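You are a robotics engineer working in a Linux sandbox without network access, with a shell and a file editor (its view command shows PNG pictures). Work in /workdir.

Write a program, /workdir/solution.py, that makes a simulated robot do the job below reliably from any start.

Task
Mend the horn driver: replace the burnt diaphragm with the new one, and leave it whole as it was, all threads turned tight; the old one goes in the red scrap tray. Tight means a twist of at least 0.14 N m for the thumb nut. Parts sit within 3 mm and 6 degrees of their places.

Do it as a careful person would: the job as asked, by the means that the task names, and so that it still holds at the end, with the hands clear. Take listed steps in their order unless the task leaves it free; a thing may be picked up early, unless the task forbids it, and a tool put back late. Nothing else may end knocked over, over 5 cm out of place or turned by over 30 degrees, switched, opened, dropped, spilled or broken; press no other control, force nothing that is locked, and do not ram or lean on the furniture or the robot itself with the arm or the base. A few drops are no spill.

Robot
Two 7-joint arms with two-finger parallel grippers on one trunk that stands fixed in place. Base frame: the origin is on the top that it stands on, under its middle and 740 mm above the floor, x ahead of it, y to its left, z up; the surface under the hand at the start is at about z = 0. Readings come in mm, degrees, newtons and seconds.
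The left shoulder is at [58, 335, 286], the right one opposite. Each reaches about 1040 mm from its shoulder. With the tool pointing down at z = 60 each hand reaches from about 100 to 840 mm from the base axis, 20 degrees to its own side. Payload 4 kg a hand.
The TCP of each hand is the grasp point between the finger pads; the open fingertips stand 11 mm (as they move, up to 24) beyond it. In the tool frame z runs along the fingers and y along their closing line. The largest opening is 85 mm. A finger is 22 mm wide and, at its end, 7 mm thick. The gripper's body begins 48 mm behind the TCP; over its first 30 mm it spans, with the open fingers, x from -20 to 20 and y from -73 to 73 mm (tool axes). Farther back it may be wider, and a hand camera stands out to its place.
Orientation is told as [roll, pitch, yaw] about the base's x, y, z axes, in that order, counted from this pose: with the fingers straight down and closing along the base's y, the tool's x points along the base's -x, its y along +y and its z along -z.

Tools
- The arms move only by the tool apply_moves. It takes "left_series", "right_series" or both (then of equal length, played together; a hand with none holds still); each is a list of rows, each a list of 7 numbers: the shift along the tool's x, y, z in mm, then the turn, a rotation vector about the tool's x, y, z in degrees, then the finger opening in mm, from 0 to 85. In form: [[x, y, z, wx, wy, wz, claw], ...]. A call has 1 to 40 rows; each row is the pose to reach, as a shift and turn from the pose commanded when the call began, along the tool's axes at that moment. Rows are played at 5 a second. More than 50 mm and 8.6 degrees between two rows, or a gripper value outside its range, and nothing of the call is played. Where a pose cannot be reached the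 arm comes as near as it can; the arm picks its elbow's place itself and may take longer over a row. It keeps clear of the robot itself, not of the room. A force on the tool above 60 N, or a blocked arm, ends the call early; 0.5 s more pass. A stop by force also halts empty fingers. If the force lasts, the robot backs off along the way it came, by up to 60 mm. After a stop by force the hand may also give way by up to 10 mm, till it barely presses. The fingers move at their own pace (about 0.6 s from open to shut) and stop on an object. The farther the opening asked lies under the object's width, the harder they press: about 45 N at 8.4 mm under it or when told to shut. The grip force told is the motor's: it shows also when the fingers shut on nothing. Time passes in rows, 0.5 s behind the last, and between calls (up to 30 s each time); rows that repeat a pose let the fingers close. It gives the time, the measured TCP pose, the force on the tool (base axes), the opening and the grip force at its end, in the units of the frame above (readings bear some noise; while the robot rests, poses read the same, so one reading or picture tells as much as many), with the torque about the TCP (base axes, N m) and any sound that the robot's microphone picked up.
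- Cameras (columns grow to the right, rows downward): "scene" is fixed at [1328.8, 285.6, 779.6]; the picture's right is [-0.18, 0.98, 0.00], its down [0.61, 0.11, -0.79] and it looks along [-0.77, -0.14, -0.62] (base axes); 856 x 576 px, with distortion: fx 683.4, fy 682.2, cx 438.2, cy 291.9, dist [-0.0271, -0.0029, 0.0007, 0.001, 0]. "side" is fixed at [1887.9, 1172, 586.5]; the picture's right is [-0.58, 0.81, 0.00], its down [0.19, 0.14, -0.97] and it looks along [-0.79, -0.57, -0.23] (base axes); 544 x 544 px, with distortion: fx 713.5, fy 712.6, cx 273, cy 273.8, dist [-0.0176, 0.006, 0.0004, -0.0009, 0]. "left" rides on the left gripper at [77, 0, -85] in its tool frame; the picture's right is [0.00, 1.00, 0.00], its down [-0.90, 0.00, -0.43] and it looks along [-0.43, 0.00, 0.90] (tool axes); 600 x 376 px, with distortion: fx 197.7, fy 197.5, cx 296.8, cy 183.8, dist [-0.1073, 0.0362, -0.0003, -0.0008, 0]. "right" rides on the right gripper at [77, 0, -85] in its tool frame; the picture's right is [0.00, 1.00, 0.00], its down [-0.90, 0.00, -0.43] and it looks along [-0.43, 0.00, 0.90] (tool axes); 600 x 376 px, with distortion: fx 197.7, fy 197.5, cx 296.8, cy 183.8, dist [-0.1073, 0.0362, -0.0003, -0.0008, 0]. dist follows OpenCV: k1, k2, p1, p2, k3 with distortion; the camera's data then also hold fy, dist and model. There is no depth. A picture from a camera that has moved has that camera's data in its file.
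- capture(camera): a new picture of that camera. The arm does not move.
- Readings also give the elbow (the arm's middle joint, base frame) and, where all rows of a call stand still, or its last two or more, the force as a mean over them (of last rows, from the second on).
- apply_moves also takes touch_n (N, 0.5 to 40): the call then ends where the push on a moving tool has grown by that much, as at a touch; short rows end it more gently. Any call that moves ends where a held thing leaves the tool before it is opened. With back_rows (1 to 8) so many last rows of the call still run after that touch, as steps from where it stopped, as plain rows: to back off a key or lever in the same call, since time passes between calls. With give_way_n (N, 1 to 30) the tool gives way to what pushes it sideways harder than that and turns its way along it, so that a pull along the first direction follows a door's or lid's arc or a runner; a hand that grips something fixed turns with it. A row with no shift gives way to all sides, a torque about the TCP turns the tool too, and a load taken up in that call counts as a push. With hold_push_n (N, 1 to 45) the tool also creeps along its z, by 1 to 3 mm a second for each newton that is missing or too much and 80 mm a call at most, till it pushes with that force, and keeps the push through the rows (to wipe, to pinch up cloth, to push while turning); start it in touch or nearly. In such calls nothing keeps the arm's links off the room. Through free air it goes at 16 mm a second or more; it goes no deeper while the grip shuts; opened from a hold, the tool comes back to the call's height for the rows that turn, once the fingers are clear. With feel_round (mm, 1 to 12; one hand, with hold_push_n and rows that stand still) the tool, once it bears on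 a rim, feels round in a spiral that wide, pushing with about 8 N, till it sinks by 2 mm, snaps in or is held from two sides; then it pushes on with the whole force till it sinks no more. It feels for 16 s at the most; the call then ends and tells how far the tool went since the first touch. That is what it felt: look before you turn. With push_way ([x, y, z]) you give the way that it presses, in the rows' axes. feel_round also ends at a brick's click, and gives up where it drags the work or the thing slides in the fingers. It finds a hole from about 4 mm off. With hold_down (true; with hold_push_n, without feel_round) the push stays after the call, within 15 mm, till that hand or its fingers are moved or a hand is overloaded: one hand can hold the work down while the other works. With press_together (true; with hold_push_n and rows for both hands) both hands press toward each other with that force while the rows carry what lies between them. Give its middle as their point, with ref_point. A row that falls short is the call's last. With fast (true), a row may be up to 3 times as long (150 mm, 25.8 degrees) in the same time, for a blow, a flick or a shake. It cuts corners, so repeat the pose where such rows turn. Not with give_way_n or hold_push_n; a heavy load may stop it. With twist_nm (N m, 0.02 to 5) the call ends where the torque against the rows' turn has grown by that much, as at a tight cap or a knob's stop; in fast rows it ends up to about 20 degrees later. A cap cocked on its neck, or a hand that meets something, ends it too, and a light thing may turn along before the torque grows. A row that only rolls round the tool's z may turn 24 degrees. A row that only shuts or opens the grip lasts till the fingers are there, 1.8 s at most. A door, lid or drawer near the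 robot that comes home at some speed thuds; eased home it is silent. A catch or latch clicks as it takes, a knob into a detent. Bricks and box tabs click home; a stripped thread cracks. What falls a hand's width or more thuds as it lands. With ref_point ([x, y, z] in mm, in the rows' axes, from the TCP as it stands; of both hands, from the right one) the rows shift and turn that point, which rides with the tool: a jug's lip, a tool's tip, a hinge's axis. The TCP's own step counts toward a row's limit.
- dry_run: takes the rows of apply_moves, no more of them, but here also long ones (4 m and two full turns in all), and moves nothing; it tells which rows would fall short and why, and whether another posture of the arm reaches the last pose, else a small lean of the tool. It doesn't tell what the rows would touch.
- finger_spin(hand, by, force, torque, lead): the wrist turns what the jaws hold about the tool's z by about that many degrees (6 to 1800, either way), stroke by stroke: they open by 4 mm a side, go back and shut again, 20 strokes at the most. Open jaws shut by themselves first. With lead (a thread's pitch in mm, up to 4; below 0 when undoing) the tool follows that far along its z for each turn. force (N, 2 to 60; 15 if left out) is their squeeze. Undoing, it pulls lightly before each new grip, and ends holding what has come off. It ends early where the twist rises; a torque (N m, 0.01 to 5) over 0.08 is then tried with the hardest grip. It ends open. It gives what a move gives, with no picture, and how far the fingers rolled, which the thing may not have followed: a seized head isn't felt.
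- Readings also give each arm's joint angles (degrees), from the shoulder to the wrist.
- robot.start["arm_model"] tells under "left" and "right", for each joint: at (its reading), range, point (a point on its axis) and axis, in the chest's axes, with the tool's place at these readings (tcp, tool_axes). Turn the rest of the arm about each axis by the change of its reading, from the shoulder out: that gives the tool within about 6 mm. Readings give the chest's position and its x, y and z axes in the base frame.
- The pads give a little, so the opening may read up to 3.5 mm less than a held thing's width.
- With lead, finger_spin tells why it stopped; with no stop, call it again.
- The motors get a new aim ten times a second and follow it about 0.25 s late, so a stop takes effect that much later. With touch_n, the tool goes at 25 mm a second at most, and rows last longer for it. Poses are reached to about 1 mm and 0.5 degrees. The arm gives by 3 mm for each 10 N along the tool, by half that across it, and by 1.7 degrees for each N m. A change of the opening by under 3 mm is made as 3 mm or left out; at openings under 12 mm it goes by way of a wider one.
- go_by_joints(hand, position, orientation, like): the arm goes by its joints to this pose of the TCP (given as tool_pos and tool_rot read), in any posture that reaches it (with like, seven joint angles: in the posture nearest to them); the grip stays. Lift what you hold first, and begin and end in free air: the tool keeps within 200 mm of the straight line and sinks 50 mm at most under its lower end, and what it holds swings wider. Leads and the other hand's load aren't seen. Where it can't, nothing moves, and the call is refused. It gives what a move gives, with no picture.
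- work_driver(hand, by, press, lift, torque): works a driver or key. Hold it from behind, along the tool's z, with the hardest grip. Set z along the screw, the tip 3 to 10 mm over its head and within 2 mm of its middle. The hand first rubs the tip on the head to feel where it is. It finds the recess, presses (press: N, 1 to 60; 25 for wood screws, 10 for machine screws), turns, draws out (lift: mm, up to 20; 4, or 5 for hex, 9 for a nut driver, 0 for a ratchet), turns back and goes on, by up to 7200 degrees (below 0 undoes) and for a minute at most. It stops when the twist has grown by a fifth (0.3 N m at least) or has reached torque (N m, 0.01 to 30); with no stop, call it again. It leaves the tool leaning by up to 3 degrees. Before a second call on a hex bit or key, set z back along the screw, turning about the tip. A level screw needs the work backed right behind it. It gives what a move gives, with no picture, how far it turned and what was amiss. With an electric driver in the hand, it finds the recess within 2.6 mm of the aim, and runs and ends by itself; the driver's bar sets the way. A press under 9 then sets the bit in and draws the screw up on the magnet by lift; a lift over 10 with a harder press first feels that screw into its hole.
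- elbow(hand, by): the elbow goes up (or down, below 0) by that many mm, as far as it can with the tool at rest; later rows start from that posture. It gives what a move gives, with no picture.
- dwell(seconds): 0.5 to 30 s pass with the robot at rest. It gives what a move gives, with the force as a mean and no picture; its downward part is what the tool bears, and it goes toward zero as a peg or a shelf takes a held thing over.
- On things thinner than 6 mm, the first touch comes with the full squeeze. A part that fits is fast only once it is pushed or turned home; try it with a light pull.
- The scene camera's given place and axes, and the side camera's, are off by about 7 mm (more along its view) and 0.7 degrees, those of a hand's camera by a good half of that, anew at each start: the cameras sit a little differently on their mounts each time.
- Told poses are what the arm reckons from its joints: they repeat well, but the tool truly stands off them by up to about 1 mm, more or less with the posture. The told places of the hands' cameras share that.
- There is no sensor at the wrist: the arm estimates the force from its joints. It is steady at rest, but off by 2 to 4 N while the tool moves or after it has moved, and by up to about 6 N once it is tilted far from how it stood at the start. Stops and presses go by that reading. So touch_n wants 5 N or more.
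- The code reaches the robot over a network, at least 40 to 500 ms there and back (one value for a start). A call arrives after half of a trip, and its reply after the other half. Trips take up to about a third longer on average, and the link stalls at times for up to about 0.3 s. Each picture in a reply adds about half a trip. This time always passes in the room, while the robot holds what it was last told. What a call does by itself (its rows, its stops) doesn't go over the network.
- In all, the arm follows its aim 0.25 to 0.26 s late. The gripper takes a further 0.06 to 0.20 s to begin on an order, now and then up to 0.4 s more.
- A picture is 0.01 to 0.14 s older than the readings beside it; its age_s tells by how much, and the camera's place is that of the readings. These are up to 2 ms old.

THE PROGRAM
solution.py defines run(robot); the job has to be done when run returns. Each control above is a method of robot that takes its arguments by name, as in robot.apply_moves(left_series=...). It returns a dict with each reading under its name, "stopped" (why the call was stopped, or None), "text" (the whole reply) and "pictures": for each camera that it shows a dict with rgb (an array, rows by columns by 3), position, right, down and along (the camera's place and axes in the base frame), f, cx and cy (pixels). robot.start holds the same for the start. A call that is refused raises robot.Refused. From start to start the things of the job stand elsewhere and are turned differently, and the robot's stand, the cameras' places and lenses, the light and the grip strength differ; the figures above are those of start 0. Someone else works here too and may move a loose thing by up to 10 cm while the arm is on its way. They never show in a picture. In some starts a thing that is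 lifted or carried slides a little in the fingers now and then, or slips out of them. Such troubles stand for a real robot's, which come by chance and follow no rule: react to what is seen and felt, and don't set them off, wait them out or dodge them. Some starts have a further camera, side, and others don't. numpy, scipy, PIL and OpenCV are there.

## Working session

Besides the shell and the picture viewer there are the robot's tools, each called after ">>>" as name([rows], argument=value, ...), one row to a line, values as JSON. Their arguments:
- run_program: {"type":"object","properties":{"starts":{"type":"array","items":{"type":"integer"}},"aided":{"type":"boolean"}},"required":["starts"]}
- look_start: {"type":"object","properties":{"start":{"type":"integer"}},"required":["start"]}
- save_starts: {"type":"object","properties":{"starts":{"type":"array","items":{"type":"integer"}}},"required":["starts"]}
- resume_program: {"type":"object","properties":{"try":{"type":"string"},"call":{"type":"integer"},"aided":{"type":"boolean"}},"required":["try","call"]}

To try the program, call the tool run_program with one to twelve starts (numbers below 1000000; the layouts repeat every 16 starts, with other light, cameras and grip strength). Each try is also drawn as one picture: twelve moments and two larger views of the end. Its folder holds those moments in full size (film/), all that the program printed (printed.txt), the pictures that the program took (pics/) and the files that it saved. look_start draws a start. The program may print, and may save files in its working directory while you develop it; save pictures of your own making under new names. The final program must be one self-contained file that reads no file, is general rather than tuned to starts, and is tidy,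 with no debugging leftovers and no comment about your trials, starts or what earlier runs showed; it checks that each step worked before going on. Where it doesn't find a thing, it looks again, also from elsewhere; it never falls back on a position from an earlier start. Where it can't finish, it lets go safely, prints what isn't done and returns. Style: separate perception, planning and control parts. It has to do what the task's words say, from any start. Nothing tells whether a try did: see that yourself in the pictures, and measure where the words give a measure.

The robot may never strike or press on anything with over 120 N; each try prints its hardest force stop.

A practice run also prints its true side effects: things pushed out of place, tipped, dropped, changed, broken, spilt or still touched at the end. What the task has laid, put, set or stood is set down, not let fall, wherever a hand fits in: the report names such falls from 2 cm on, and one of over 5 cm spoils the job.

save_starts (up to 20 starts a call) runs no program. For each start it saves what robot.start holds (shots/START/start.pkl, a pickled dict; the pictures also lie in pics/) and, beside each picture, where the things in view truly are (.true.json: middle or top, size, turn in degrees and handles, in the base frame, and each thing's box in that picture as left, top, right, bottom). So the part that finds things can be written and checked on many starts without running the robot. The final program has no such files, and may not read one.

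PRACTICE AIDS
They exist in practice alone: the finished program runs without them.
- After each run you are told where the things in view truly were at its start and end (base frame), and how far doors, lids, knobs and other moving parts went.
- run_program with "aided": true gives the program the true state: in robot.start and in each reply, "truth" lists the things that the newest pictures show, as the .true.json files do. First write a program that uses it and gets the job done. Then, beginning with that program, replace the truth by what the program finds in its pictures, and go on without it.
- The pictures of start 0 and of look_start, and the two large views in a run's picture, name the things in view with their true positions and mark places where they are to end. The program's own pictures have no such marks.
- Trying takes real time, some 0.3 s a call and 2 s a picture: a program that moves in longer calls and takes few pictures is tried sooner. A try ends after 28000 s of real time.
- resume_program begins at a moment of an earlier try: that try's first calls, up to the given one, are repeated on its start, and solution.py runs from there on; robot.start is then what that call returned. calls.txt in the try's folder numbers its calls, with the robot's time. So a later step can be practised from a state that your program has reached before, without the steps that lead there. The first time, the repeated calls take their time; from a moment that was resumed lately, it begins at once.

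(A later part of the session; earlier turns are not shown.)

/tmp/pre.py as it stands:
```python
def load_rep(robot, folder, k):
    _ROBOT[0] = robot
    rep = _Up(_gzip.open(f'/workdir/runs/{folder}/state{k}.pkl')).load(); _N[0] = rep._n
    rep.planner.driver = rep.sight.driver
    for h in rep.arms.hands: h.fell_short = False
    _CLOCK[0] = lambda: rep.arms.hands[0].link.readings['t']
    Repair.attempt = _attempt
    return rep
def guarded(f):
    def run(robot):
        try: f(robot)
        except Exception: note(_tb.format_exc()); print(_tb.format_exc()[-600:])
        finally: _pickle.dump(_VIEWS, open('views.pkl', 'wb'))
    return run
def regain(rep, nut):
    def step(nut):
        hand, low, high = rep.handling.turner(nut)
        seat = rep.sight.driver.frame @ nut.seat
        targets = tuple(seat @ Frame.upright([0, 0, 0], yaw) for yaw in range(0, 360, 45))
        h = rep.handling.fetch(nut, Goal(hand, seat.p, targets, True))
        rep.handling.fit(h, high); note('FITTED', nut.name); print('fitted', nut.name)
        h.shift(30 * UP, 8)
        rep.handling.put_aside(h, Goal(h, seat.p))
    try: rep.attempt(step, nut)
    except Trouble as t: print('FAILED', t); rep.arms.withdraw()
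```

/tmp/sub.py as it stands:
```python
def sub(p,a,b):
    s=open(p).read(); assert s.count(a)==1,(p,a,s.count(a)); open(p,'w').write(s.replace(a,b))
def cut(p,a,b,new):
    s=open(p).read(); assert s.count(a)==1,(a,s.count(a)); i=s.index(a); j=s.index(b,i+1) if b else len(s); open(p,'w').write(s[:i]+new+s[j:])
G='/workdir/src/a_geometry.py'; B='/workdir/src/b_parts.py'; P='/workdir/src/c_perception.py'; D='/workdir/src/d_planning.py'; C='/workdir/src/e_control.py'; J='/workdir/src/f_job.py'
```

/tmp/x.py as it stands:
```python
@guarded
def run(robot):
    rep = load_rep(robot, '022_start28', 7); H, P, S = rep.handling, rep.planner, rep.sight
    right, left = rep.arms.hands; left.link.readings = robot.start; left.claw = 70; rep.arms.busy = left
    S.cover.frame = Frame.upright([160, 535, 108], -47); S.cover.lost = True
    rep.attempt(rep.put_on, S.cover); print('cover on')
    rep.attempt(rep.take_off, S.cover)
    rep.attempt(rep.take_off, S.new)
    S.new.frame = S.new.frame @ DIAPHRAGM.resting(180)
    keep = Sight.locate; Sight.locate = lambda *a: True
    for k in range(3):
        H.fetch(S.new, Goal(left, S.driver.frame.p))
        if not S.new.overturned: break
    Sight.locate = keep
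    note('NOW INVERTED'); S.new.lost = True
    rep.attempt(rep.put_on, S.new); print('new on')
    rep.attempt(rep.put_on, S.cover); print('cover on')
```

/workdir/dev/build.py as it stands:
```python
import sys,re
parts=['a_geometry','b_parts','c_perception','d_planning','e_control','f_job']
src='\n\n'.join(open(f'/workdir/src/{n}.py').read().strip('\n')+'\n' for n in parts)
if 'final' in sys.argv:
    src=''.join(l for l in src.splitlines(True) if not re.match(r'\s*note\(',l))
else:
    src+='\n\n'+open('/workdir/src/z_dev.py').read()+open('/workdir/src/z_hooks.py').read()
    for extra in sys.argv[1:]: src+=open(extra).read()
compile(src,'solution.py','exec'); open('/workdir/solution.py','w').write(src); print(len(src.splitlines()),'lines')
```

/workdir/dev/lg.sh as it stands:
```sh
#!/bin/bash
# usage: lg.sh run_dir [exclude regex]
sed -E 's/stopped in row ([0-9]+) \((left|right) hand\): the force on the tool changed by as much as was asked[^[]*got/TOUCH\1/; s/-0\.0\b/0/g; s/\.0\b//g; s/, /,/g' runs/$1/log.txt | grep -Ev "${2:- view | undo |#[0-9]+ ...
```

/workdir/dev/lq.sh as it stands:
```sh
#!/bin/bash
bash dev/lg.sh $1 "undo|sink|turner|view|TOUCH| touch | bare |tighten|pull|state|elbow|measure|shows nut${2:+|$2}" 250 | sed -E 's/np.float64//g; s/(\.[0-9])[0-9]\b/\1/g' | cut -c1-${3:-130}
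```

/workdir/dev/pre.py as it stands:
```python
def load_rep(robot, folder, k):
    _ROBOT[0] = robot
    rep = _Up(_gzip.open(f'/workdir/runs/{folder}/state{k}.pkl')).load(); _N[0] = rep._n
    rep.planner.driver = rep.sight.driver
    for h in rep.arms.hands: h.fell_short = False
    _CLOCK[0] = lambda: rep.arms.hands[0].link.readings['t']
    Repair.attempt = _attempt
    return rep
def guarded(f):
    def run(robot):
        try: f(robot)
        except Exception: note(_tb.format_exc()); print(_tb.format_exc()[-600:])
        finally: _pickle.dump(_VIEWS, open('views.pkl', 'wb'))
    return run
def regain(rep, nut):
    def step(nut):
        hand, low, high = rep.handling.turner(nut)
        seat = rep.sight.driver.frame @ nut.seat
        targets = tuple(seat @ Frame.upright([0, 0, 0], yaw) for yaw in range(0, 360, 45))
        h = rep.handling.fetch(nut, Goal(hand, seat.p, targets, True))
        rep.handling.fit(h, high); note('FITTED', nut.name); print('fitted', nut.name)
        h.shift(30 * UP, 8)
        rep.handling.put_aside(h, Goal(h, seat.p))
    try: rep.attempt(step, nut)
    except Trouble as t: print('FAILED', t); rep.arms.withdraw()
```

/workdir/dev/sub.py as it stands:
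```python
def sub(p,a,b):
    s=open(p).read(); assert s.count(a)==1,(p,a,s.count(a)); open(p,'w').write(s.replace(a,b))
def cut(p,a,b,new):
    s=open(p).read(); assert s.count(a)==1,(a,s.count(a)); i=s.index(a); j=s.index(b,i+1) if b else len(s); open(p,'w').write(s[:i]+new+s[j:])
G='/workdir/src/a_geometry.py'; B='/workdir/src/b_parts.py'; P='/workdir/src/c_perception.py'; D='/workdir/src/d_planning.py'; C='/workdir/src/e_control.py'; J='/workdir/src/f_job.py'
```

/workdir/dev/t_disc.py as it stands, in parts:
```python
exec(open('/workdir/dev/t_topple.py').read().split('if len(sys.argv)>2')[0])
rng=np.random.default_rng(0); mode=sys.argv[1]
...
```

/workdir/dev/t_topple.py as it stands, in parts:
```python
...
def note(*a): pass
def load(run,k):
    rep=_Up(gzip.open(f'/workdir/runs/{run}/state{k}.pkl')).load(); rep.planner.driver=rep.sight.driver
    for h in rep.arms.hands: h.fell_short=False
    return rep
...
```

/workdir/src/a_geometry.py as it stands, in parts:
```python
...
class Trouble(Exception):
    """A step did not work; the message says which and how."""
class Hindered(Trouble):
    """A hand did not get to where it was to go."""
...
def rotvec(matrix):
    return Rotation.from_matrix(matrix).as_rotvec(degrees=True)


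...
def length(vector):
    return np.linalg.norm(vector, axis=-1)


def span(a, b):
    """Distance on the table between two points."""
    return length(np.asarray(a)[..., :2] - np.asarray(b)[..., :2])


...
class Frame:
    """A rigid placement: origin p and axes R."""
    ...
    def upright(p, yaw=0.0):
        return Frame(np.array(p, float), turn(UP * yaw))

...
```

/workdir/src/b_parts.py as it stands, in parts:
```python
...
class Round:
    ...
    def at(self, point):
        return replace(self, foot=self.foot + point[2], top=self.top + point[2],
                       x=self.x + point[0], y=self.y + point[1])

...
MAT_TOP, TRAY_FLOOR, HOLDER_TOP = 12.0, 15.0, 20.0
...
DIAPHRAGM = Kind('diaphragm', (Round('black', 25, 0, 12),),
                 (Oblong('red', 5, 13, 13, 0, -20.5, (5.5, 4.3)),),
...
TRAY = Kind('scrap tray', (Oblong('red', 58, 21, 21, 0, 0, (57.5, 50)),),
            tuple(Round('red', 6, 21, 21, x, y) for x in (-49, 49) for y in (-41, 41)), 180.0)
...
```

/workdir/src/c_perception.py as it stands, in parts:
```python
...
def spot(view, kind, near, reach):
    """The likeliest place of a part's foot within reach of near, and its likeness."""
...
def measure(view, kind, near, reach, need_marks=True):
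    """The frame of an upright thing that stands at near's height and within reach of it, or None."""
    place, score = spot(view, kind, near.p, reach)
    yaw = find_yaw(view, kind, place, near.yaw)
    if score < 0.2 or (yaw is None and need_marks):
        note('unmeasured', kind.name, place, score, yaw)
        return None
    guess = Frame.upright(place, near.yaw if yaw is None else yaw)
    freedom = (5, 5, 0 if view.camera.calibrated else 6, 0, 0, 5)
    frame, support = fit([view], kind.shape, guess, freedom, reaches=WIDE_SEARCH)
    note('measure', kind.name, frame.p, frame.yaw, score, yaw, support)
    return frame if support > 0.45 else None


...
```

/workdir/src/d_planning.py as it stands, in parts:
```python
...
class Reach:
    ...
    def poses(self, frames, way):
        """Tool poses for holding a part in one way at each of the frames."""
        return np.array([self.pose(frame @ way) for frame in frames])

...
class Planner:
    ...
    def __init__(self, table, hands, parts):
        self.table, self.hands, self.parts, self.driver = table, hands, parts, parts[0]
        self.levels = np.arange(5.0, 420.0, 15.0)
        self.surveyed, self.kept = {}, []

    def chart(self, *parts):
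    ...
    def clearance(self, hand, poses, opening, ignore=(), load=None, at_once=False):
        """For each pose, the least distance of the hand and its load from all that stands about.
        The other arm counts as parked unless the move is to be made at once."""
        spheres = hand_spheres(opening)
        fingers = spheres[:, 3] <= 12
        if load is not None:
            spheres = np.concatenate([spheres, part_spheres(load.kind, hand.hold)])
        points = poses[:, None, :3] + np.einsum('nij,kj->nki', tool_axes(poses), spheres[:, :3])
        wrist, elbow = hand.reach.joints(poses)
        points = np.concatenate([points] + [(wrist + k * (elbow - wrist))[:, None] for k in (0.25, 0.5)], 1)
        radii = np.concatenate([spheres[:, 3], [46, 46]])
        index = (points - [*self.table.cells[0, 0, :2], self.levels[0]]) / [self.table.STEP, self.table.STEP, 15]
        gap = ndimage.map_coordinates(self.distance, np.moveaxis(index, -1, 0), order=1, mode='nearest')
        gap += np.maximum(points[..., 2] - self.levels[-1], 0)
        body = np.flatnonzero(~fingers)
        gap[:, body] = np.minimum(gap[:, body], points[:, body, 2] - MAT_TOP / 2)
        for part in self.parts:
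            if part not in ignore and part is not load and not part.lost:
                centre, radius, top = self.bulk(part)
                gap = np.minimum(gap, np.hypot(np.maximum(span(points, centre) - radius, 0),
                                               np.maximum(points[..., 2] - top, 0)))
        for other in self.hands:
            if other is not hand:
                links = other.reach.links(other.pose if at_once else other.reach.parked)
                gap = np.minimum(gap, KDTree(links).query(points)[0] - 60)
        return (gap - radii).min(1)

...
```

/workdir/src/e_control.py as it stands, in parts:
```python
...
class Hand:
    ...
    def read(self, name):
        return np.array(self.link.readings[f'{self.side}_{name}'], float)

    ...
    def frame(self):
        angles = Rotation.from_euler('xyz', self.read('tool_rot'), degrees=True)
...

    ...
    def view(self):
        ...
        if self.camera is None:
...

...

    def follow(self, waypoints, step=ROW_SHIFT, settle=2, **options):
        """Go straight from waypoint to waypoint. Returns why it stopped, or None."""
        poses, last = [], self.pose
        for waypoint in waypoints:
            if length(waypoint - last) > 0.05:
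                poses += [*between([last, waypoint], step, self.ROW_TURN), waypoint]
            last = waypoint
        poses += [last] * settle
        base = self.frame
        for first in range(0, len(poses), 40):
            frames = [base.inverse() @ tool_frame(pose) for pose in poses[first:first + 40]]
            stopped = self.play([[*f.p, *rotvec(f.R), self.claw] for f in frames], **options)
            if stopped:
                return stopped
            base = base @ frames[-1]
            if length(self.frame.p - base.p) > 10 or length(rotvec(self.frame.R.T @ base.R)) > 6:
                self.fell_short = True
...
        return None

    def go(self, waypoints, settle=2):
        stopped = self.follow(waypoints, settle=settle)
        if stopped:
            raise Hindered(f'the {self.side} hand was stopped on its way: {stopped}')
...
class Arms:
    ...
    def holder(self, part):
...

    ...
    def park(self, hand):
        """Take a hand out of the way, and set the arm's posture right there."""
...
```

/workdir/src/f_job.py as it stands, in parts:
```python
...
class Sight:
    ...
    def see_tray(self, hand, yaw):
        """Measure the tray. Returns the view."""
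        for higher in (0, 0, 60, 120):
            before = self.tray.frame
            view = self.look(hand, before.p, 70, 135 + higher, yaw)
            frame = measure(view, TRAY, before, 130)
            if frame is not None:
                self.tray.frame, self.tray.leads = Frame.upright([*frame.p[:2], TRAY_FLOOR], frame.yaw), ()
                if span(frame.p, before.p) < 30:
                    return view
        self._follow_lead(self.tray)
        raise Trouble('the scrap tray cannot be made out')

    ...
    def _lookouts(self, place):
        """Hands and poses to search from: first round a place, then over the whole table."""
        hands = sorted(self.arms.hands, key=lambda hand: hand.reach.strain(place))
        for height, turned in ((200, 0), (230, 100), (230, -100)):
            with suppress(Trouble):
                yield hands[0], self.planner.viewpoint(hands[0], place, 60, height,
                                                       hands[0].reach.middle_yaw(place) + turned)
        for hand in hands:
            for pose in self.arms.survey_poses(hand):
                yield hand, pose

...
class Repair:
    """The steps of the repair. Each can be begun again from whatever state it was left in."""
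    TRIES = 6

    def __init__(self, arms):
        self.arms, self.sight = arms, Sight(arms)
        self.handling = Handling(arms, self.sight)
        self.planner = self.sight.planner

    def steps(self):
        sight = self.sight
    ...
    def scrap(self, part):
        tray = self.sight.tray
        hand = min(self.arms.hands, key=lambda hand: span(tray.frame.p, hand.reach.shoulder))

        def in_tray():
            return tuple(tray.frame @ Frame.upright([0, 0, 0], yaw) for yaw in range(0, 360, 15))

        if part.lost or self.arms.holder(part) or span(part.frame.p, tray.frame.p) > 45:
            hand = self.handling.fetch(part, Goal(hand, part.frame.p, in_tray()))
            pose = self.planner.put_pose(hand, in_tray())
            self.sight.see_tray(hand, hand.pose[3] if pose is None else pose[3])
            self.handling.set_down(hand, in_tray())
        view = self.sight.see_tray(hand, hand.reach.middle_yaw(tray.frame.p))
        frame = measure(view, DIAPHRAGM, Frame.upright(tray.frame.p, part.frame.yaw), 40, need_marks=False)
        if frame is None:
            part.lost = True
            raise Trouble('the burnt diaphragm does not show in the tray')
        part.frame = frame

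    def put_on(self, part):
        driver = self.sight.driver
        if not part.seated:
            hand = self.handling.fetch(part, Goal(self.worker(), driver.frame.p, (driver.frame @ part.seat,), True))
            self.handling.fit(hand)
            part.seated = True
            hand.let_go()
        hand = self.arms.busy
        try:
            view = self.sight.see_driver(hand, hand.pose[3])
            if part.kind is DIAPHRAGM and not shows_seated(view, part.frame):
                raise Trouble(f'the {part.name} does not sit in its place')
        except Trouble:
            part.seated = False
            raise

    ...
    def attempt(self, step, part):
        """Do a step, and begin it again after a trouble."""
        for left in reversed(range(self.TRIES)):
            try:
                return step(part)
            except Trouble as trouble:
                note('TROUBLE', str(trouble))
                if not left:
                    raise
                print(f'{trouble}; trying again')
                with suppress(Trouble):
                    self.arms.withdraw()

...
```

```bash
cd /workdir && bash dev/lq.sh 023_start28 "spot|held|seated" 150 | grep -v -E "^ *(File|\^|~|try|H\.|self|raise)" | head -60; grep -E "#" runs/023_start28/log.txt | tail -2 | cut -c1-200
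```

```text
  683 search cover [0.7,0,0.5] [[170,530],[-100,-800],[175,535]]
  687.5 search cover [0.7,0,0.5] [[170,530],[-100,-800],[175,535]]
  687.5 move cover right -inf True None 4
  687.5 move cover right -inf True None -3
  687.5 move cover right -inf True None -12
  694 disc cover 0 [171.5,524.8,-5.7] -94.5 25.9 [-96,-12] 0.1
  694 disc cover 12 [174.7,529.3,23.2] -85.1 33.3 [-86,-16] 0.2
  694 disc cover 20 [170.3,531.7,24.0] -87.1 21.1 [-93,-13] 0.1
  694 disc cover 35 [170.1,532.6,33.0] 6.0 26.7 [-8,-14] 0.1
  694 disc cover 52 [160.1,537.9,50.5] -45.1 12.9 [] 0.0
  694 disc cover 65 [159.6,537.6,51.7] -44.3 38.2 [] 0.1
  694 leaning cover [168.2,534.2,40.1] 52.6 162.2 0.6 1
  694 leaning cover [168.2,534.2,40.1] 52.7 162.2 0.8 1
  694 leaning cover [175.1,532.5,38.0] 55.3 -8.5 0.8 0.5
  694 leaning cover [174.8,532.8,37.5] 68.5 5.1 0.7 0.4
  694 move cover left 52.6 False [148.4,541.9,58.2,-160.1,-18.7,-44.3] 4
  701 disc cover 39 [172.7,533.5,40.8] -108.0 6.4 [-112.3] 0.1
  701 disc cover 0 [167.1,527.2,0.7] -104.1 15.8 [-108.3,-21.3] 0.1
  701 disc cover 12 [171.0,525.5,9.5] 2.2 15.2 [0.6,-19.3] 0.1
  701 disc cover 20 [164.9,534.8,17.3] 9.2 15.2 [0.6,-16.3] 0.1
  701 disc cover 35 [169.4,534.1,36.6] -1.6 5.2 [-4.3,-113.3] 0.0
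  701 disc cover 52 [159.6,537.7,50.1] -54.5 9.1 [] 0.0
  701 disc cover 65 [159.9,538.2,54.0] -56.2 6.9 [] 0.0
  701 leaning cover [168.1,534.5,40.2] 52.5 162.3 0.5 1
  701 leaning cover [168.1,534.5,40.2] 52.5 162.3 0.7 1
  701 leaning cover [168.1,534.5,40.2] 52.5 162.3 0.8 1
  701 leaning cover [171.8,533.6,38.8] 82.3 -5.8 0.7 0.4
  701 move cover left 53.5 False [148.2,542.1,58.4,-162.6,-18.2,-44.2] 4
  710.9 grasp cover 60.5 31.1
  724.1 down cover 0.0 [0.3,-0.1,1.8]
  726.8 move cover left 1080.5 True [379.6,534.5,28,-120,0,0] 4
  730.8 disc cover 0 [379.6,535.1,-0.2] -21.8 0.0 [-22,-22] 1
  730.8 move cover left 1080.5 True [379.6,535.1,28,-111.8,0,0] 4
  736.6 grasp cover 60.9 27.1
  750.4 fit cover [0.4,0.1,-0.2] [2.2,-0.9,1.5]
  755 move cover left 80.9 False [220.1,517.9,80,-136.5,0,0] 4
  756.8 move cover left 80.9 False [220.2,518.4,80,-136.4,0,0] 4
  764.8 grasp cover 60.9 25.1
  775.3 down cover -0.0 [0.5,0.5,2.2]
  778 move new diaphragm left 73.1 False [220.2,518.4,78.5,-136.4,0,0] 4
  780.9 move new diaphragm left 73.4 False [220.2,517.7,78.5,-136.5,0,0] 4
  787.3 grasp new diaphragm 49.7 30.5
  798.5 down new diaphragm 0.3 [0.7,-0.4,0.7]
  801.2 move new diaphragm left -129.1 False [306.1,339.8,26.5,-120,0,0] 4
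  801.2 move new diaphragm left -129.1 False [306.1,339.8,26.5,-120,0,0] 4
  814.5 grasp new diaphragm 49.7 31.1
  833 down new diaphragm 0.2 [0.4,0.1,3]
  835.6 move new diaphragm left -16.4 False [553.6,-16.4,19.5,-119.6,60.8,-34.6] 4
  835.6 move new diaphragm left -16.4 False [553.6,-16.4,19.5,-119.6,60.8,-34.6] 4
  849.6 Traceback (most recent call last):
<run_path>.Trouble: the fingers met something on their way down to the new diaphragm

  833.0    #344 apply_moves stopped in row 11 (left hand): the force on the tool changed by as much as was asked; the commanded pose now lies on the row's line, as far along as the tool got stopped in
  849.6    #348 apply_moves stopped in row 6 (left hand): the force on the tool changed by as much as was asked; the commanded pose now lies on the row's line, as far along as the tool got stopped in 
```

View /workdir/runs/023_start28/film.png

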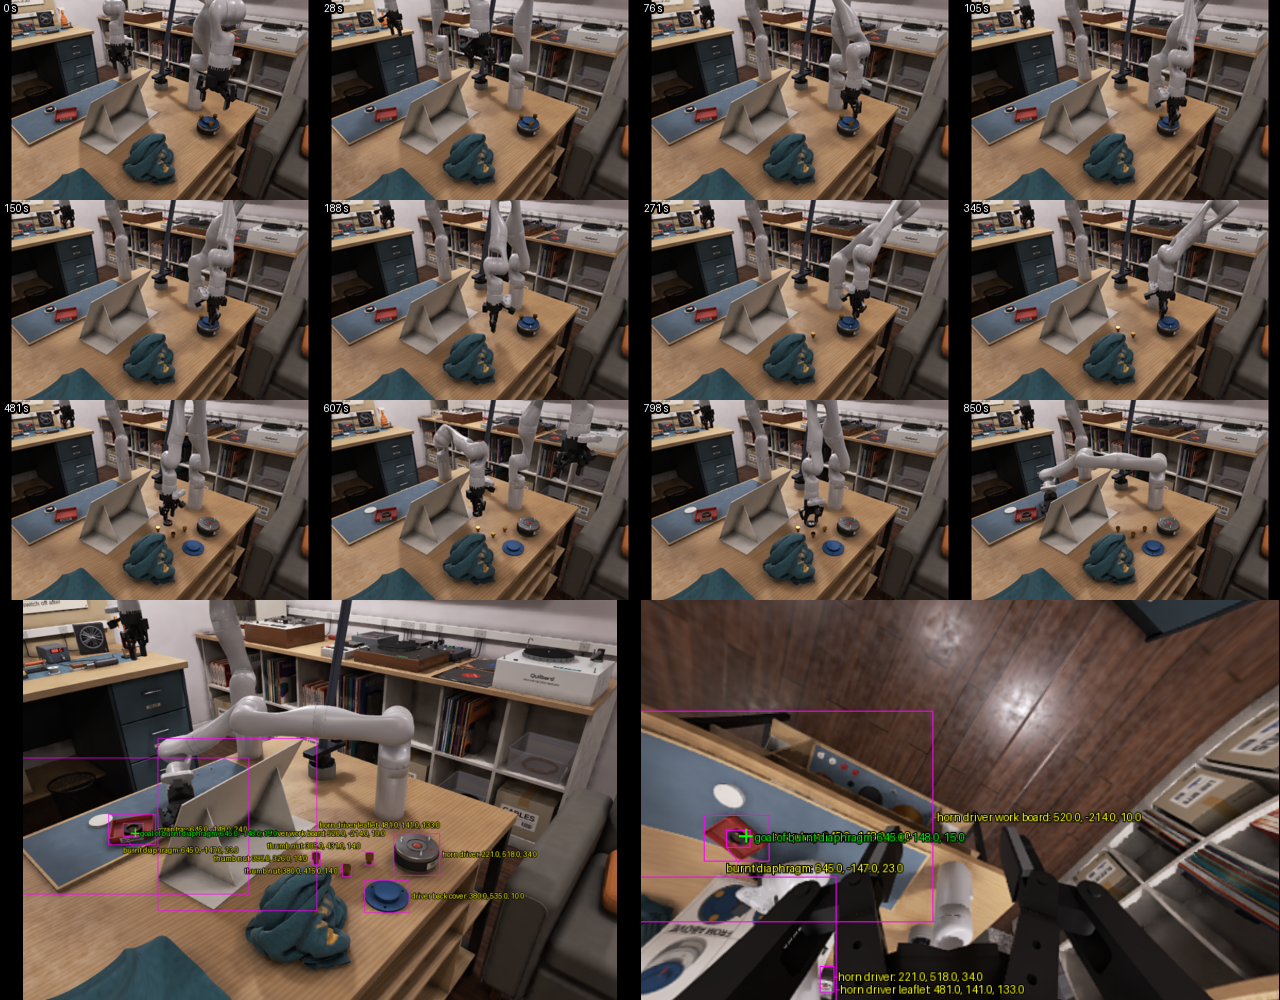

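```bash
cd /workdir && cat > /tmp/e6.py <<'EOF'
exec(open('/workdir/dev/sub.py').read())
sub(D, "gap[:, body] = np.minimum(gap[:, body], points[:, body, 2] - MAT_TOP / 2)", "gap[:, body] = np.minimum(gap[:, body], points[:, body, 2] - self.table.at(self.ground, points[:, body]))")
sub(D, """        self.surveyed, self.kept = {}, []
""", """        self.ground = np.where(ndimage.binary_dilation(table.mat, iterations=6), HOLDER_TOP + 2, 6.0)
        self.surveyed, self.kept = {}, []
""")
for p in ('/workdir/dev/t_topple.py', '/tmp/pre.py'):
    sub(p, "    for h in rep.arms.hands: h.fell_short", "    rep.planner.ground = np.where(ndimage.binary_dilation(rep.planner.table.mat, iterations=6), HOLDER_TOP + 2, 6.0)\n    for h in rep.arms.hands: h.fell_short")
EOF
python3 /tmp/e6.py; python3 dev/build.py /tmp/pre.py /tmp/x.py; (timeout 550 python3 dev/t_disc.py ring 4 022_start28 022_start23 021_start18 > /tmp/o1.txt 2>&1 &  timeout 550 python3 dev/t_disc.py ring 4 021_start21 021_start27 021_start29 > /tmp/o2.txt 2>&1; wait); cat /tmp/o1.txt /tmp/o2.txt
```

```text
2317 lines
022_start28 [221. 517.] 19 r70-l0 l23-l70-l0 l23-l70-l0 l10-l69-l0
022_start23 [363. 367.] 32 r0-r69-l0 r0-r69-l0 l10-l70-l0 r0-r69-l0
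021_start18 [333. 396.] 25 l6-l69-l0 l0-l70-l0 l15-l70-l0 r70-l0
021_start21 [407. 405.] 21 l23-l70-l0 l10-l69-l0 l15-l69-l0 l23-l70-l0
021_start27 [498. 365.] 31 l0-r69-l0 l0-r70-l0 l0-r70-l0 l6-l70-l0
021_start29 [421. 348.] 20 l0-l70-l0 l23-l70-l0 l0-l70-l0 l15-l70-l0
```

>>> resume_program(try="022_start28", call=283, aided=true)

```text
start 28: the program ran to its end; ended at 1090 s after 167 calls; force stops 0; side effects: none; picture: runs/024_start28/film.png
truly, at the start (base frame, mm): horn driver middle [220.0, 518.0, 34.0], turned -166.0 degrees; new diaphragm middle [681.0, -272.0, 27.0], turned 1.0 degrees; driver back cover middle [220.0, 518.0, 62.0], turned -166.0 degrees; thumb nut middle [230.0, 477.0, 71.0], turned -166.0 degrees; thumb nut middle [251.0, 547.0, 71.0], turned -166.0 degrees; thumb nut middle [180.0, 530.0, 71.0], turned -166.0 degrees; red scrap tray top [645.0, -148.0, 15.0], turned 149.0 degrees; horn driver leaflet middle [481.0, 141.0, 133.0], turned 8.0 degrees; teal tour t-shirt middle [584.0, 449.0, 41.0], its own corners (two of the hem, then the upper outer ends) [[540.0, 313.0, 2.0], [566.0, 449.0, 1.0], [661.0, 363.0, 3.0], [505.0, 379.0, 1.0]], the middle of its top edge [593.0, 588.0, 9.0], 13% lying open; horn driver work board middle [520.0, -214.0, 10.0], turned 1.0 degrees; scrap tray middle [645.0, -148.0, 24.0], turned 149.0 degrees
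truly, at the end (base frame, mm): horn driver middle [221.0, 518.0, 34.0], turned -167.0 degrees; new diaphragm middle [220.0, 517.0, 59.0], turned -167.0 degrees; driver back cover middle [220.0, 518.0, 62.0], turned -166.0 degrees; thumb nut middle [305.0, 431.0, 14.0], turned -37.0 degrees; thumb nut middle [380.0, 415.0, 14.0], turned -75.0 degrees; thumb nut middle [395.0, 326.0, 14.0], turned -85.0 degrees; burnt diaphragm middle [645.0, -147.0, 23.0], turned 180.0 degrees; red scrap tray top [645.0, -148.0, 15.0], turned 149.0 degrees; teal tour t-shirt middle [584.0, 449.0, 41.0], its own corners (two of the hem, then the upper outer ends) [[540.0, 313.0, 2.0], [566.0, 449.0, 1.0], [661.0, 363.0, 3.0], [505.0, 379.0, 1.0]], the middle of its top edge [593.0, 588.0, 9.0], 13% lying open
cover on
new on
cover on
```

```bash
cd /workdir && bash dev/lq.sh 024_start28 "spot|held|seated|disc cover|leaning cover" 150 | sed -n '/grasp new/,$p' | head -60
```

```text
  786.2 grasp new diaphragm 49.7 31.5
  797.3 down new diaphragm 0.2 [0.8,1.3,2]
  800 move new diaphragm left -139.2 False [309.3,341.3,26.1,-165,-2.8,10.6] 4
  800 move new diaphragm left -139.2 False [309.3,341.3,26.1,-165,-2.8,10.6] 4
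  813.9 grasp new diaphragm 49.7 30.7
  830.6 down new diaphragm 0.8 [0.9,-0.1,1.8]
  833.3 move new diaphragm left -19.3 False [497.4,593.0,19.5,-255.5,-67.7,-17.5] 4
  833.3 move new diaphragm left -19.3 False [497.4,593.0,19.5,-255.5,-67.7,-17.5] 4
  850.9 grasp new diaphragm 49.3 31.3
  865.4 down new diaphragm -0.5 [0.5,1.3,2]
  868 NOW INVERTED
  883.4 search new diaphragm [0.3,0.1,0] [[100,70],[610,-90],[-100,-800]]
  888 search new diaphragm [0.3,0.0,0] [[100,70],[225,-95],[-100,-800]]
  888 move new diaphragm left 80.1 True [100,70,26.5,-180,0,0] 4
  908.7 disc diaphragm 0 [98.1,68.1,0.1] 142.0 0.8 [] 0.8
  908.7 shine 136.8 22.9
  908.7 move new diaphragm left -142.5 False [103.5,66,25.6,-202.3,6.0,14.8] 4
  916.8 disc diaphragm 0 [97.9,68.2,-0.1] -45.1 1.2 [] 0.8
  916.8 shine 148.4 25.6
  916.8 move new diaphragm left -142.2 False [101.9,67.1,26.1,-194.6,2.7,10.6] 4
  936.7 grasp new diaphragm 50 31.7
  956.6 down new diaphragm 0.3 [0.9,-0.1,2.7]
  959.2 move new diaphragm left -19.2 False [497.2,592.5,19.5,-256.2,-67.9,-16.6] 4
  972.7 disc diaphragm 0 [500.0,580.6,0.5] -96.6 2.9 [] 0.8
  972.7 shine 195.1 45.3
  972.7 move new diaphragm left -17.9 False [495.3,592.1,19.5,-247.3,-64.6,-26.9] 4
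  982.8 grasp new diaphragm 50 31.7
  997.3 down new diaphragm 0.2 [-0.3,2.1,1]
 1000 move new diaphragm left 1058.4 True [80.8,84.6,26.5,-180,0,0] 4
 1021.3 disc diaphragm 0 [109.8,70.5,0.2] -172.3 0.4 [186,185] 0.9
 1021.3 shine 181.8 30.9
 1021.3 move new diaphragm left 1076.9 True [109.7,70.5,26.5,-142.1,0,0] 4
 1038.3 grasp new diaphragm 49.7 31.1
 1052 fit new diaphragm [-0.2,-0.3,0.2] [-0.2,0.9,2.1]
 1056.4 move cover left 102.6 True [380.2,535.3,28,-150,0,0] 4
 1060.7 move cover left 102.8 True [379.7,535.2,28,-150.9,0,0] 4
 1067.2 grasp cover 60.9 31.7
 1084.8 fit cover [0.5,-0.0,-0.2] [0.8,-0.3,1.4]
```

```bash
cd /workdir && cat > /tmp/e7.py <<'EOF'
exec(open('/workdir/dev/sub.py').read())
sub(C, """            base = base @ frames[-1]
            if length(self.frame.p - base.p) > 10 or length(rotvec(self.frame.R.T @ base.R)) > 6:
                self.fell_short = True
                raise Hindered(f'the {self.side} hand fell short of {np.round(base.p)}')
        return None
""", """            base = base @ frames[-1]
            miss = max(length(self.frame.p - base.p) / 10, length(rotvec(self.frame.R.T @ base.R)) / 6)
            if 1 < miss < 2.5 and correct:
                return self.follow(poses[first + len(frames) - 1:], step, settle, False, **options)
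            if miss > 1:
                self.fell_short = True
                raise Hindered(f'the {self.side} hand fell short of {np.round(base.p)}')
        return None
""")
sub(C, """    def follow(self, waypoints, step=ROW_SHIFT, settle=2, **options):
        \"\"\"Go straight from waypoint to waypoint. Returns why it stopped, or None.\"\"\"
""", """    def follow(self, waypoints, step=ROW_SHIFT, settle=2, correct=True, **options):
        \"\"\"Go straight from waypoint to waypoint; a near miss is corrected once.
        Returns why it stopped, or None.\"\"\"
""")
sub(P, "freedom = (5, 5, 0 if view.camera.calibrated else 6, 0, 0, 5)", "freedom = (5, 5, 0 if view.camera.calibrated and kind is not TRAY else 6, 0, 0, 5)")
sub(J, """                self.tray.frame, self.tray.leads = Frame.upright([*frame.p[:2], TRAY_FLOOR], frame.yaw), ()
""", """                off_mat = hand.camera.calibrated and frame.p[2] < TRAY_FLOOR - 0.7 * MAT_TOP
                self.tray.frame = Frame.upright([*frame.p[:2], TRAY_FLOOR - MAT_TOP * off_mat], frame.yaw)
                self.tray.leads = ()
""")
cut(J, "        frame = measure(view, DIAPHRAGM, Frame.upright(tray.frame.p", "    def put_on(", """        place, score = spot(view, DIAPHRAGM, tray.frame.p, 45)
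        note('in tray', place - tray.frame.p, score)
        if score < 0.4:
            part.lost = True
            raise Trouble('the burnt diaphragm does not show in the tray')
        part.frame = Frame.upright(place)

""")
sub(J, """        if part.lost or self.arms.holder(part) or span(part.frame.p, tray.frame.p) > 45:
""", """        if part.lost or self.arms.holder(part) or span(part.frame.p, tray.frame.p) > 46:
""")
sub(J, """            except Trouble as trouble:
                note('TROUBLE', str(trouble))
""", """            except Exception as trouble:
                note('TROUBLE', str(trouble), '' if isinstance(trouble, Trouble) else 'BUG ' + _tb.format_exc())
""")
sub(J, "    TRIES = 6", "    TRIES = 8")
sub(J, """    except Trouble as trouble:
        print(f'Nothing is done""", """    except Exception as trouble:
        print(f'Nothing is done""")
sub(J, """    except Trouble as trouble:
        print(f'Stopped, as""", """    except Exception as trouble:
        print(f'Stopped, as""")
sub(J, """                with suppress(Trouble):
                    if hand.load:""", """                with suppress(Exception):
                    if hand.load:""")
sub(J, """            with suppress(Trouble):
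                self.arms.park(hand)""", """            with suppress(Exception):
                self.arms.park(hand)""")
EOF
python3 /tmp/e7.py; python3 dev/build.py final; python3 dev/lint.py; bash dev/lg.sh 021_start29 "undo|sink|turner|TOUCH|bare|tighten|pull|state|elbow" 200 | sed -n '/STEP put the burnt/,/STEP fit the new/p' | tail -16 | cut -c1-150
```

```text
2161 lines
unused def run
unused arg edges eye
  582.7    #221 view 37 right [218,41,60,-225] j3 -32 horn driv [420,349,34] 123; new diaph [691,-216,27] -1; driver ba [335,520,10] 119; thumb nut [3
  582.7 disc diaphragm 0 [245.05,68.81,-0.14] -121.25 0.75 -118.37 0.96
  582.7 shine 53.29 53.89
  582.7 move burnt diaphragm right 1053.4 True [240.99,72.89,25.68,-226.02,-11.51,-11.11] 4
  590 grasp burnt diaphragm 49.5 37.4
  597.6    #227 view 38 right [704,-113,133,-180] j3 -40 horn driv [420,349,34] 123; new diaph [691,-216,27] -1; driver ba [335,520,10] 119; thumb nut
  597.6 held diaphragm [-1.16,0.01,25.99] [0.02,-0.3,0.01] [0,0.05,1.98] 0.94
  597.6 unmeasured scrap tray [804.6,-107.4,15] 0.85 None
  599.6    #229 view 39 right [705,-110,136,-179] j3 -40 horn driv [420,349,34] 123; new diaph [691,-216,27] -1; driver ba [335,520,10] 119; thumb nut
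  599.6 held diaphragm [-1.14,-0.29,25.99] [-0.01,0,0.02] [0,0.05,-0.07] 0.93
  599.6 measure scrap tray [805.53,-100.54,15] 89.03 0.84 89 0.65
  606.4 down burnt diaphragm 1.07 [2,-1.2,0.9]
  611.6    #236 view 40 right [706,-131,136,-163] j3 -39 horn driv [420,349,34] 123; new diaph [691,-216,27] -1; driver ba [335,520,10] 119; thumb nut
  611.6 measure scrap tray [812.48,-104.43,15] 179.13 0.62 177.03 1
  611.6 measure diaphragm [806.08,-97.95,15] -76.31 0.8 -75.97 0.92
  611.6 STEP fit the new diaphragm
```

```bash
cd /workdir && ls && wc -l src/*.py && grep -n "tray" src/*.py | head -80
```

```text
__pycache__
dev
pics
runs
shots
solution.py
src
start0
   139 src/a_geometry.py
   138 src/b_parts.py
   566 src/c_perception.py
   482 src/d_planning.py
   260 src/e_control.py
   603 src/f_job.py
    13 src/z_dev.py
    74 src/z_hooks.py
  2275 total
src/b_parts.py:119:TRAY = Kind('scrap tray', (Oblong('red', 58, 21, 21, 0, 0, (57.5, 50)),),
src/e_control.py:61:    def strayed(self):
src/e_control.py:233:            if other is not hand or hand.strayed:
src/e_control.py:245:        if hand.strayed or span(hand.pose, parked) > 30:
src/f_job.py:14:        self.tray = Part('scrap tray', TRAY)
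src/f_job.py:20:        self.parts = [self.driver, self.tray, self.new, self.old, self.cover, *self.nuts]
src/f_job.py:31:        self.planner.chart(self.driver, self.tray, self.new)
src/f_job.py:148:    def see_tray(self, hand, yaw):
src/f_job.py:149:        """Measure the tray. Returns the view."""
src/f_job.py:151:            before = self.tray.frame
src/f_job.py:156:                self.tray.frame = Frame.upright([*frame.p[:2], TRAY_FLOOR - MAT_TOP * off_mat], frame.yaw)
src/f_job.py:157:                self.tray.leads = ()
src/f_job.py:160:        self._follow_lead(self.tray)
src/f_job.py:161:        raise Trouble('the scrap tray cannot be made out')
src/f_job.py:478:                + [('put the burnt diaphragm in the tray', self.scrap, sight.old)]
src/f_job.py:482:                   ('check the tray', self.scrap, sight.old)])
src/f_job.py:506:        tray = self.sight.tray
src/f_job.py:507:        hand = min(self.arms.hands, key=lambda hand: span(tray.frame.p, hand.reach.shoulder))
src/f_job.py:509:        def in_tray():
src/f_job.py:510:            return tuple(tray.frame @ Frame.upright([0, 0, 0], yaw) for yaw in range(0, 360, 15))
src/f_job.py:512:        if part.lost or self.arms.holder(part) or span(part.frame.p, tray.frame.p) > 46:
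src/f_job.py:513:            hand = self.handling.fetch(part, Goal(hand, part.frame.p, in_tray()))
src/f_job.py:514:            pose = self.planner.put_pose(hand, in_tray())
src/f_job.py:515:            self.sight.see_tray(hand, hand.pose[3] if pose is None else pose[3])
src/f_job.py:516:            self.handling.set_down(hand, in_tray())
src/f_job.py:517:        view = self.sight.see_tray(hand, hand.reach.middle_yaw(tray.frame.p))
src/f_job.py:518:        place, score = spot(view, DIAPHRAGM, tray.frame.p, 45)
src/f_job.py:519:        note('in tray', place - tray.frame.p, score)
src/f_job.py:522:            raise Trouble('the burnt diaphragm does not show in the tray')
```

```bash
cd /workdir && cat src/a_geometry.py src/b_parts.py
```

```text
"""Mend the horn driver: swap its burnt diaphragm for the new one and close it up tight.

Parts: geometry, perception, planning, control and the job. Units are mm, degrees and newtons.
"""
from contextlib import suppress
from copy import copy
from dataclasses import dataclass, replace
from itertools import product

import cv2
import numpy as np
from scipy import ndimage
from scipy.optimize import least_squares
from scipy.spatial import KDTree
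from scipy.spatial.transform import Rotation


class Trouble(Exception):
    """A step did not work; the message says which and how."""


class Hindered(Trouble):
    """A hand did not get to where it was to go."""


# ======================================================================================
# Geometry
# ======================================================================================

UP = np.array([0.0, 0.0, 1.0])
TOOL_DOWN = np.diag([-1.0, 1.0, -1.0])


def turn(rotvec):
    return Rotation.from_rotvec(rotvec, degrees=True).as_matrix()


def rotvec(matrix):
    return Rotation.from_matrix(matrix).as_rotvec(degrees=True)


def wrap(angle, period=360.0):
    return (angle + period / 2) % period - period / 2


def polar(radius, angle, z=0.0):
    a = np.radians(angle)
    return np.stack(np.broadcast_arrays(radius * np.cos(a), radius * np.sin(a), z), -1)


def bearing(vector):
    vector = np.asarray(vector)
    return np.degrees(np.arctan2(vector[..., 1], vector[..., 0]))


def length(vector):
    return np.linalg.norm(vector, axis=-1)


def span(a, b):
    """Distance on the table between two points."""
    return length(np.asarray(a)[..., :2] - np.asarray(b)[..., :2])


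def tipping(axis):
    """Rotation vector of the shortest turn that takes the vertical to this unit axis."""
    normal = np.cross(UP, axis)
    return normal / max(length(normal), 1e-9) * np.degrees(np.arccos(np.clip(axis[2], -1, 1)))


@dataclass
class Frame:
    """A rigid placement: origin p and axes R."""
    p: np.ndarray
    R: np.ndarray

    @staticmethod
    def upright(p, yaw=0.0):
        return Frame(np.array(p, float), turn(UP * yaw))

    def __call__(self, points):
        return np.asarray(points) @ self.R.T + self.p

    def __matmul__(self, other):
        return Frame(self(other.p), self.R @ other.R)

    def inverse(self):
        return Frame(-self.R.T @ self.p, self.R.T)

    def shifted(self, change):
        """Moved by change[:3] and turned about its origin by change[3:], in the outer axes."""
        return Frame(self.p + change[:3], turn(change[3:]) @ self.R)

    @property
    def yaw(self):
        return bearing((turn(-tipping(self.R[:, 2])) @ self.R)[:, 0])

    @property
    def tilt(self):
        return np.degrees(np.arccos(np.clip(self.R[2, 2], -1, 1)))


# A tool pose is [x, y, z, yaw, lean_x, lean_y]: fingers down and turned by yaw, which counts
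# whole turns of the wrist, then tipped by the lean, a level rotation vector.

def tool_pose(p, yaw, lean=(0.0, 0.0)):
    return np.array([*p, yaw, *lean[:2]], float)


def tool_axes(pose):
    pose = np.asarray(pose)
    lean = np.concatenate([pose[..., 4:], np.zeros_like(pose[..., :1])], -1)
    return turn(lean) @ turn(pose[..., 3:4] * UP) @ TOOL_DOWN


def tool_frame(pose):
    return Frame(pose[:3], tool_axes(pose))


def pose_of(frame, near_yaw):
    """The tool pose of a frame, with the yaw that lies nearest to near_yaw."""
    upright = Frame(frame.p, frame.R @ TOOL_DOWN)
    return tool_pose(frame.p, near_yaw + wrap(upright.yaw - near_yaw), tipping(upright.R[:, 2]))


def raised(pose, by):
    return pose + np.array([0, 0, by, 0, 0, 0])


def between(waypoints, step, turn_step):
    """Poses along straight legs through the waypoints, without the first."""
    poses = []
    for a, b in zip(waypoints, waypoints[1:]):
        change = b - a
        count = np.ceil(max(length(change[:3]) / step, (abs(change[3]) + length(change[4:])) / turn_step, 1e-6))
        poses += [a + change * k / count for k in range(1, int(count) + 1)]
    return np.array(poses)


@dataclass(frozen=True)
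class Round:
    """An upright cylinder of a part, in the part's own frame, and the cue that shows its edge."""
    cue: str
    radius: float
    foot: float
    top: float
    x: float = 0.0
    y: float = 0.0

    def at(self, point):
        return replace(self, foot=self.foot + point[2], top=self.top + point[2],
                       x=self.x + point[0], y=self.y + point[1])

    def rim(self, angles, z):
        return polar(self.radius, angles, z) + [self.x, self.y, 0]

    def holds(self, points, margin):
        return ((span(points, (self.x, self.y)) < self.radius + margin)
                & (points[..., 2] > self.foot - margin) & (points[..., 2] < self.top + margin))

    def edges(self, eye):
        """Samples of the edges that show from eye: points, tangents and outward directions."""
        angles = np.linspace(0, 360, int(np.clip(4 * self.radius, 20, 120)), endpoint=False)
        radial, along = polar(1, angles), polar(1, angles + 90)
        if self.foot == self.top or self.cue == 'steel':
            return self.rim(angles, self.top), along, radial
        centre = np.array([self.x, self.y, (self.foot + self.top) / 2])
        flank_seen = ((eye - self.rim(angles, 0)) * radial).sum(1) > 0
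        pieces = []
        for z, end_seen in ((self.top, eye[2] > self.top), (self.foot, eye[2] < self.foot)):
            keep = flank_seen != end_seen
            pieces.append((self.rim(angles[keep], z), along[keep], self.rim(angles[keep], z) - centre))
        if span(eye, centre) > self.radius:
            heights = np.arange(self.foot + 1.5, self.top - 1, 1.5)
            ones = np.ones((len(heights), 1))
            spread = np.degrees(np.arccos(self.radius / span(eye, centre)))
            for angle in bearing(eye - centre) + np.array([-spread, spread]):
                pieces.append((self.rim(angle, heights), ones * UP, ones * polar(1, angle)))
        return tuple(np.concatenate(column) for column in zip(*pieces))


@dataclass(frozen=True)
class Oblong(Round):
    """A level rectangle; radius is that of a disc of about its area."""
    half_sides: tuple = (0.0, 0.0)

    def edges(self, eye):
        pieces = []
        for k in range(4):
            outward, along = polar(1, 90.0 * k), polar(1, 90.0 * k + 90)
            steps = np.linspace(-0.65, 0.65, 6 + int(self.radius / 3))[:, None] * self.half_sides[1 - k % 2]
            points = outward * self.half_sides[k % 2] + steps * along + [self.x, self.y, self.top]
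            pieces.append((points, 0 * points + along, 0 * points + outward))
        return tuple(np.concatenate(column) for column in zip(*pieces))


@dataclass(frozen=True)
class Kind:
    """Shape of a part (origin: the middle of its foot) and how the fingers take it."""
    name: str
    rounds: tuple          # the first is the one to look for
    marks: tuple = ()      # rounds off the axis, which tell the yaw
    period: float = 360.0  # yaw after which it looks the same
    width: float = 0.0     # between the pads
    grip_height: float = 0.0
    gap: float = 0.0       # finger opening to come and go with
    entry: float = 0.0     # how far it sinks onto the driver from the first contact
    ledge: float = 0.0     # height of what lies under the fingertips
    tipping: tuple = ()    # overturned, it is let go at the first tilt and settles at the second

    @property
    def radius(self):
        return max(r.radius for r in self.rounds)

    @property
    def height(self):
        return max(r.top for r in self.rounds + self.marks)

    @property
    def middle(self):
        return (self.rounds[0].foot + self.rounds[0].top) / 2 * UP

    @property
    def corners(self):
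        return np.concatenate([one.rim(np.arange(0, 360, 45), z) for one in self.rounds for z in (one.foot, one.top)])

    @property
    def shape(self):
        """The rounds whose edges can be seen."""
        return self.rounds + (() if isinstance(self.rounds[0], Oblong) else self.marks)

    def width_in(self, hold):
        """Its width between the pads, when held at this frame in the tool."""
        return self.height if abs(hold.R[1, 2]) > 0.7 else self.width

    def resting(self, tilt):
        """Its frame when it rests on z = 0 at this tilt, with its middle over the origin."""
        tilted = Frame(np.zeros(3), turn([0, tilt, 0]))
        return Frame(-np.array([tilted(self.middle)[0], 0, tilted(self.corners)[:, 2].min()]), tilted.R)


PLATE_TOP, FLANGE_TOP, STUD_TOP = 52.0, 57.0, 67.0
THREAD_START = 61.85
PITCH = 0.8
THREAD_TURN = 360 * (THREAD_START - FLANGE_TOP) / PITCH
STUDS = polar(42.0, np.array([90.0, 210.0, 330.0]))
MAT_TOP, TRAY_FLOOR, HOLDER_TOP = 12.0, 15.0, 20.0
ERECT, DROOPING, LEVEL, INVERTED = 0.0, 75.0, 90.0, 180.0  # tilts at which a nut can rest

NUT = Kind('thumb nut', (Round('brass', 10.8, 17, 28), Round('brass', 6, 0, 17)),
           width=21.2, grip_height=41.0, gap=33.0, entry=STUD_TOP - THREAD_START, tipping=(112.0, LEVEL))
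COVER = Kind('cover', (Round('blue', 52, 0, 5), Round(None, 30.5, 5, 19)),
             tuple(Round('hole', 3, 5, 5).at(stud) for stud in STUDS), 120.0,
             width=60.8, grip_height=28.0, gap=74.0, entry=STUD_TOP - PLATE_TOP, ledge=5.0)
DIAPHRAGM = Kind('diaphragm', (Round('black', 25, 0, 12),),
                 (Oblong('red', 5, 13, 13, 0, -20.5, (5.5, 4.3)),),
                 width=50.0, grip_height=26.5, gap=62.0, entry=4.0, tipping=(68.0, ERECT))
TRAY = Kind('scrap tray', (Oblong('red', 58, 21, 21, 0, 0, (57.5, 50)),),
            tuple(Round('red', 6, 21, 21, x, y) for x in (-49, 49) for y in (-41, 41)), 180.0)
OPEN_DRIVER = Kind('horn driver', (Round('steel', 54.5, 46, PLATE_TOP), Round('black', 57.5, 0, 46)),
                   (Round('red', 3.8, PLATE_TOP, PLATE_TOP, 0, -37),))


def closed_driver(nuts_on):
    """The driver with its cover on, and a nut on each stud whose flag is set."""
    marks = []
    for stud, on in zip(STUDS, nuts_on):
        marks.append(NUT.rounds[0].at(stud + UP * FLANGE_TOP) if on
                     else Round('stud', 2.4, FLANGE_TOP, STUD_TOP - 0.5).at(stud))
    return Kind('horn driver', tuple(r.at(UP * PLATE_TOP) for r in COVER.rounds), tuple(marks), 120.0)


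def fingertip(opening):
    """How far the fingertips stand beyond the TCP: the fingers swing on 57 mm links."""
    return np.sqrt(57.0 ** 2 - (opening / 2 - 5.5) ** 2) - 32.4
```

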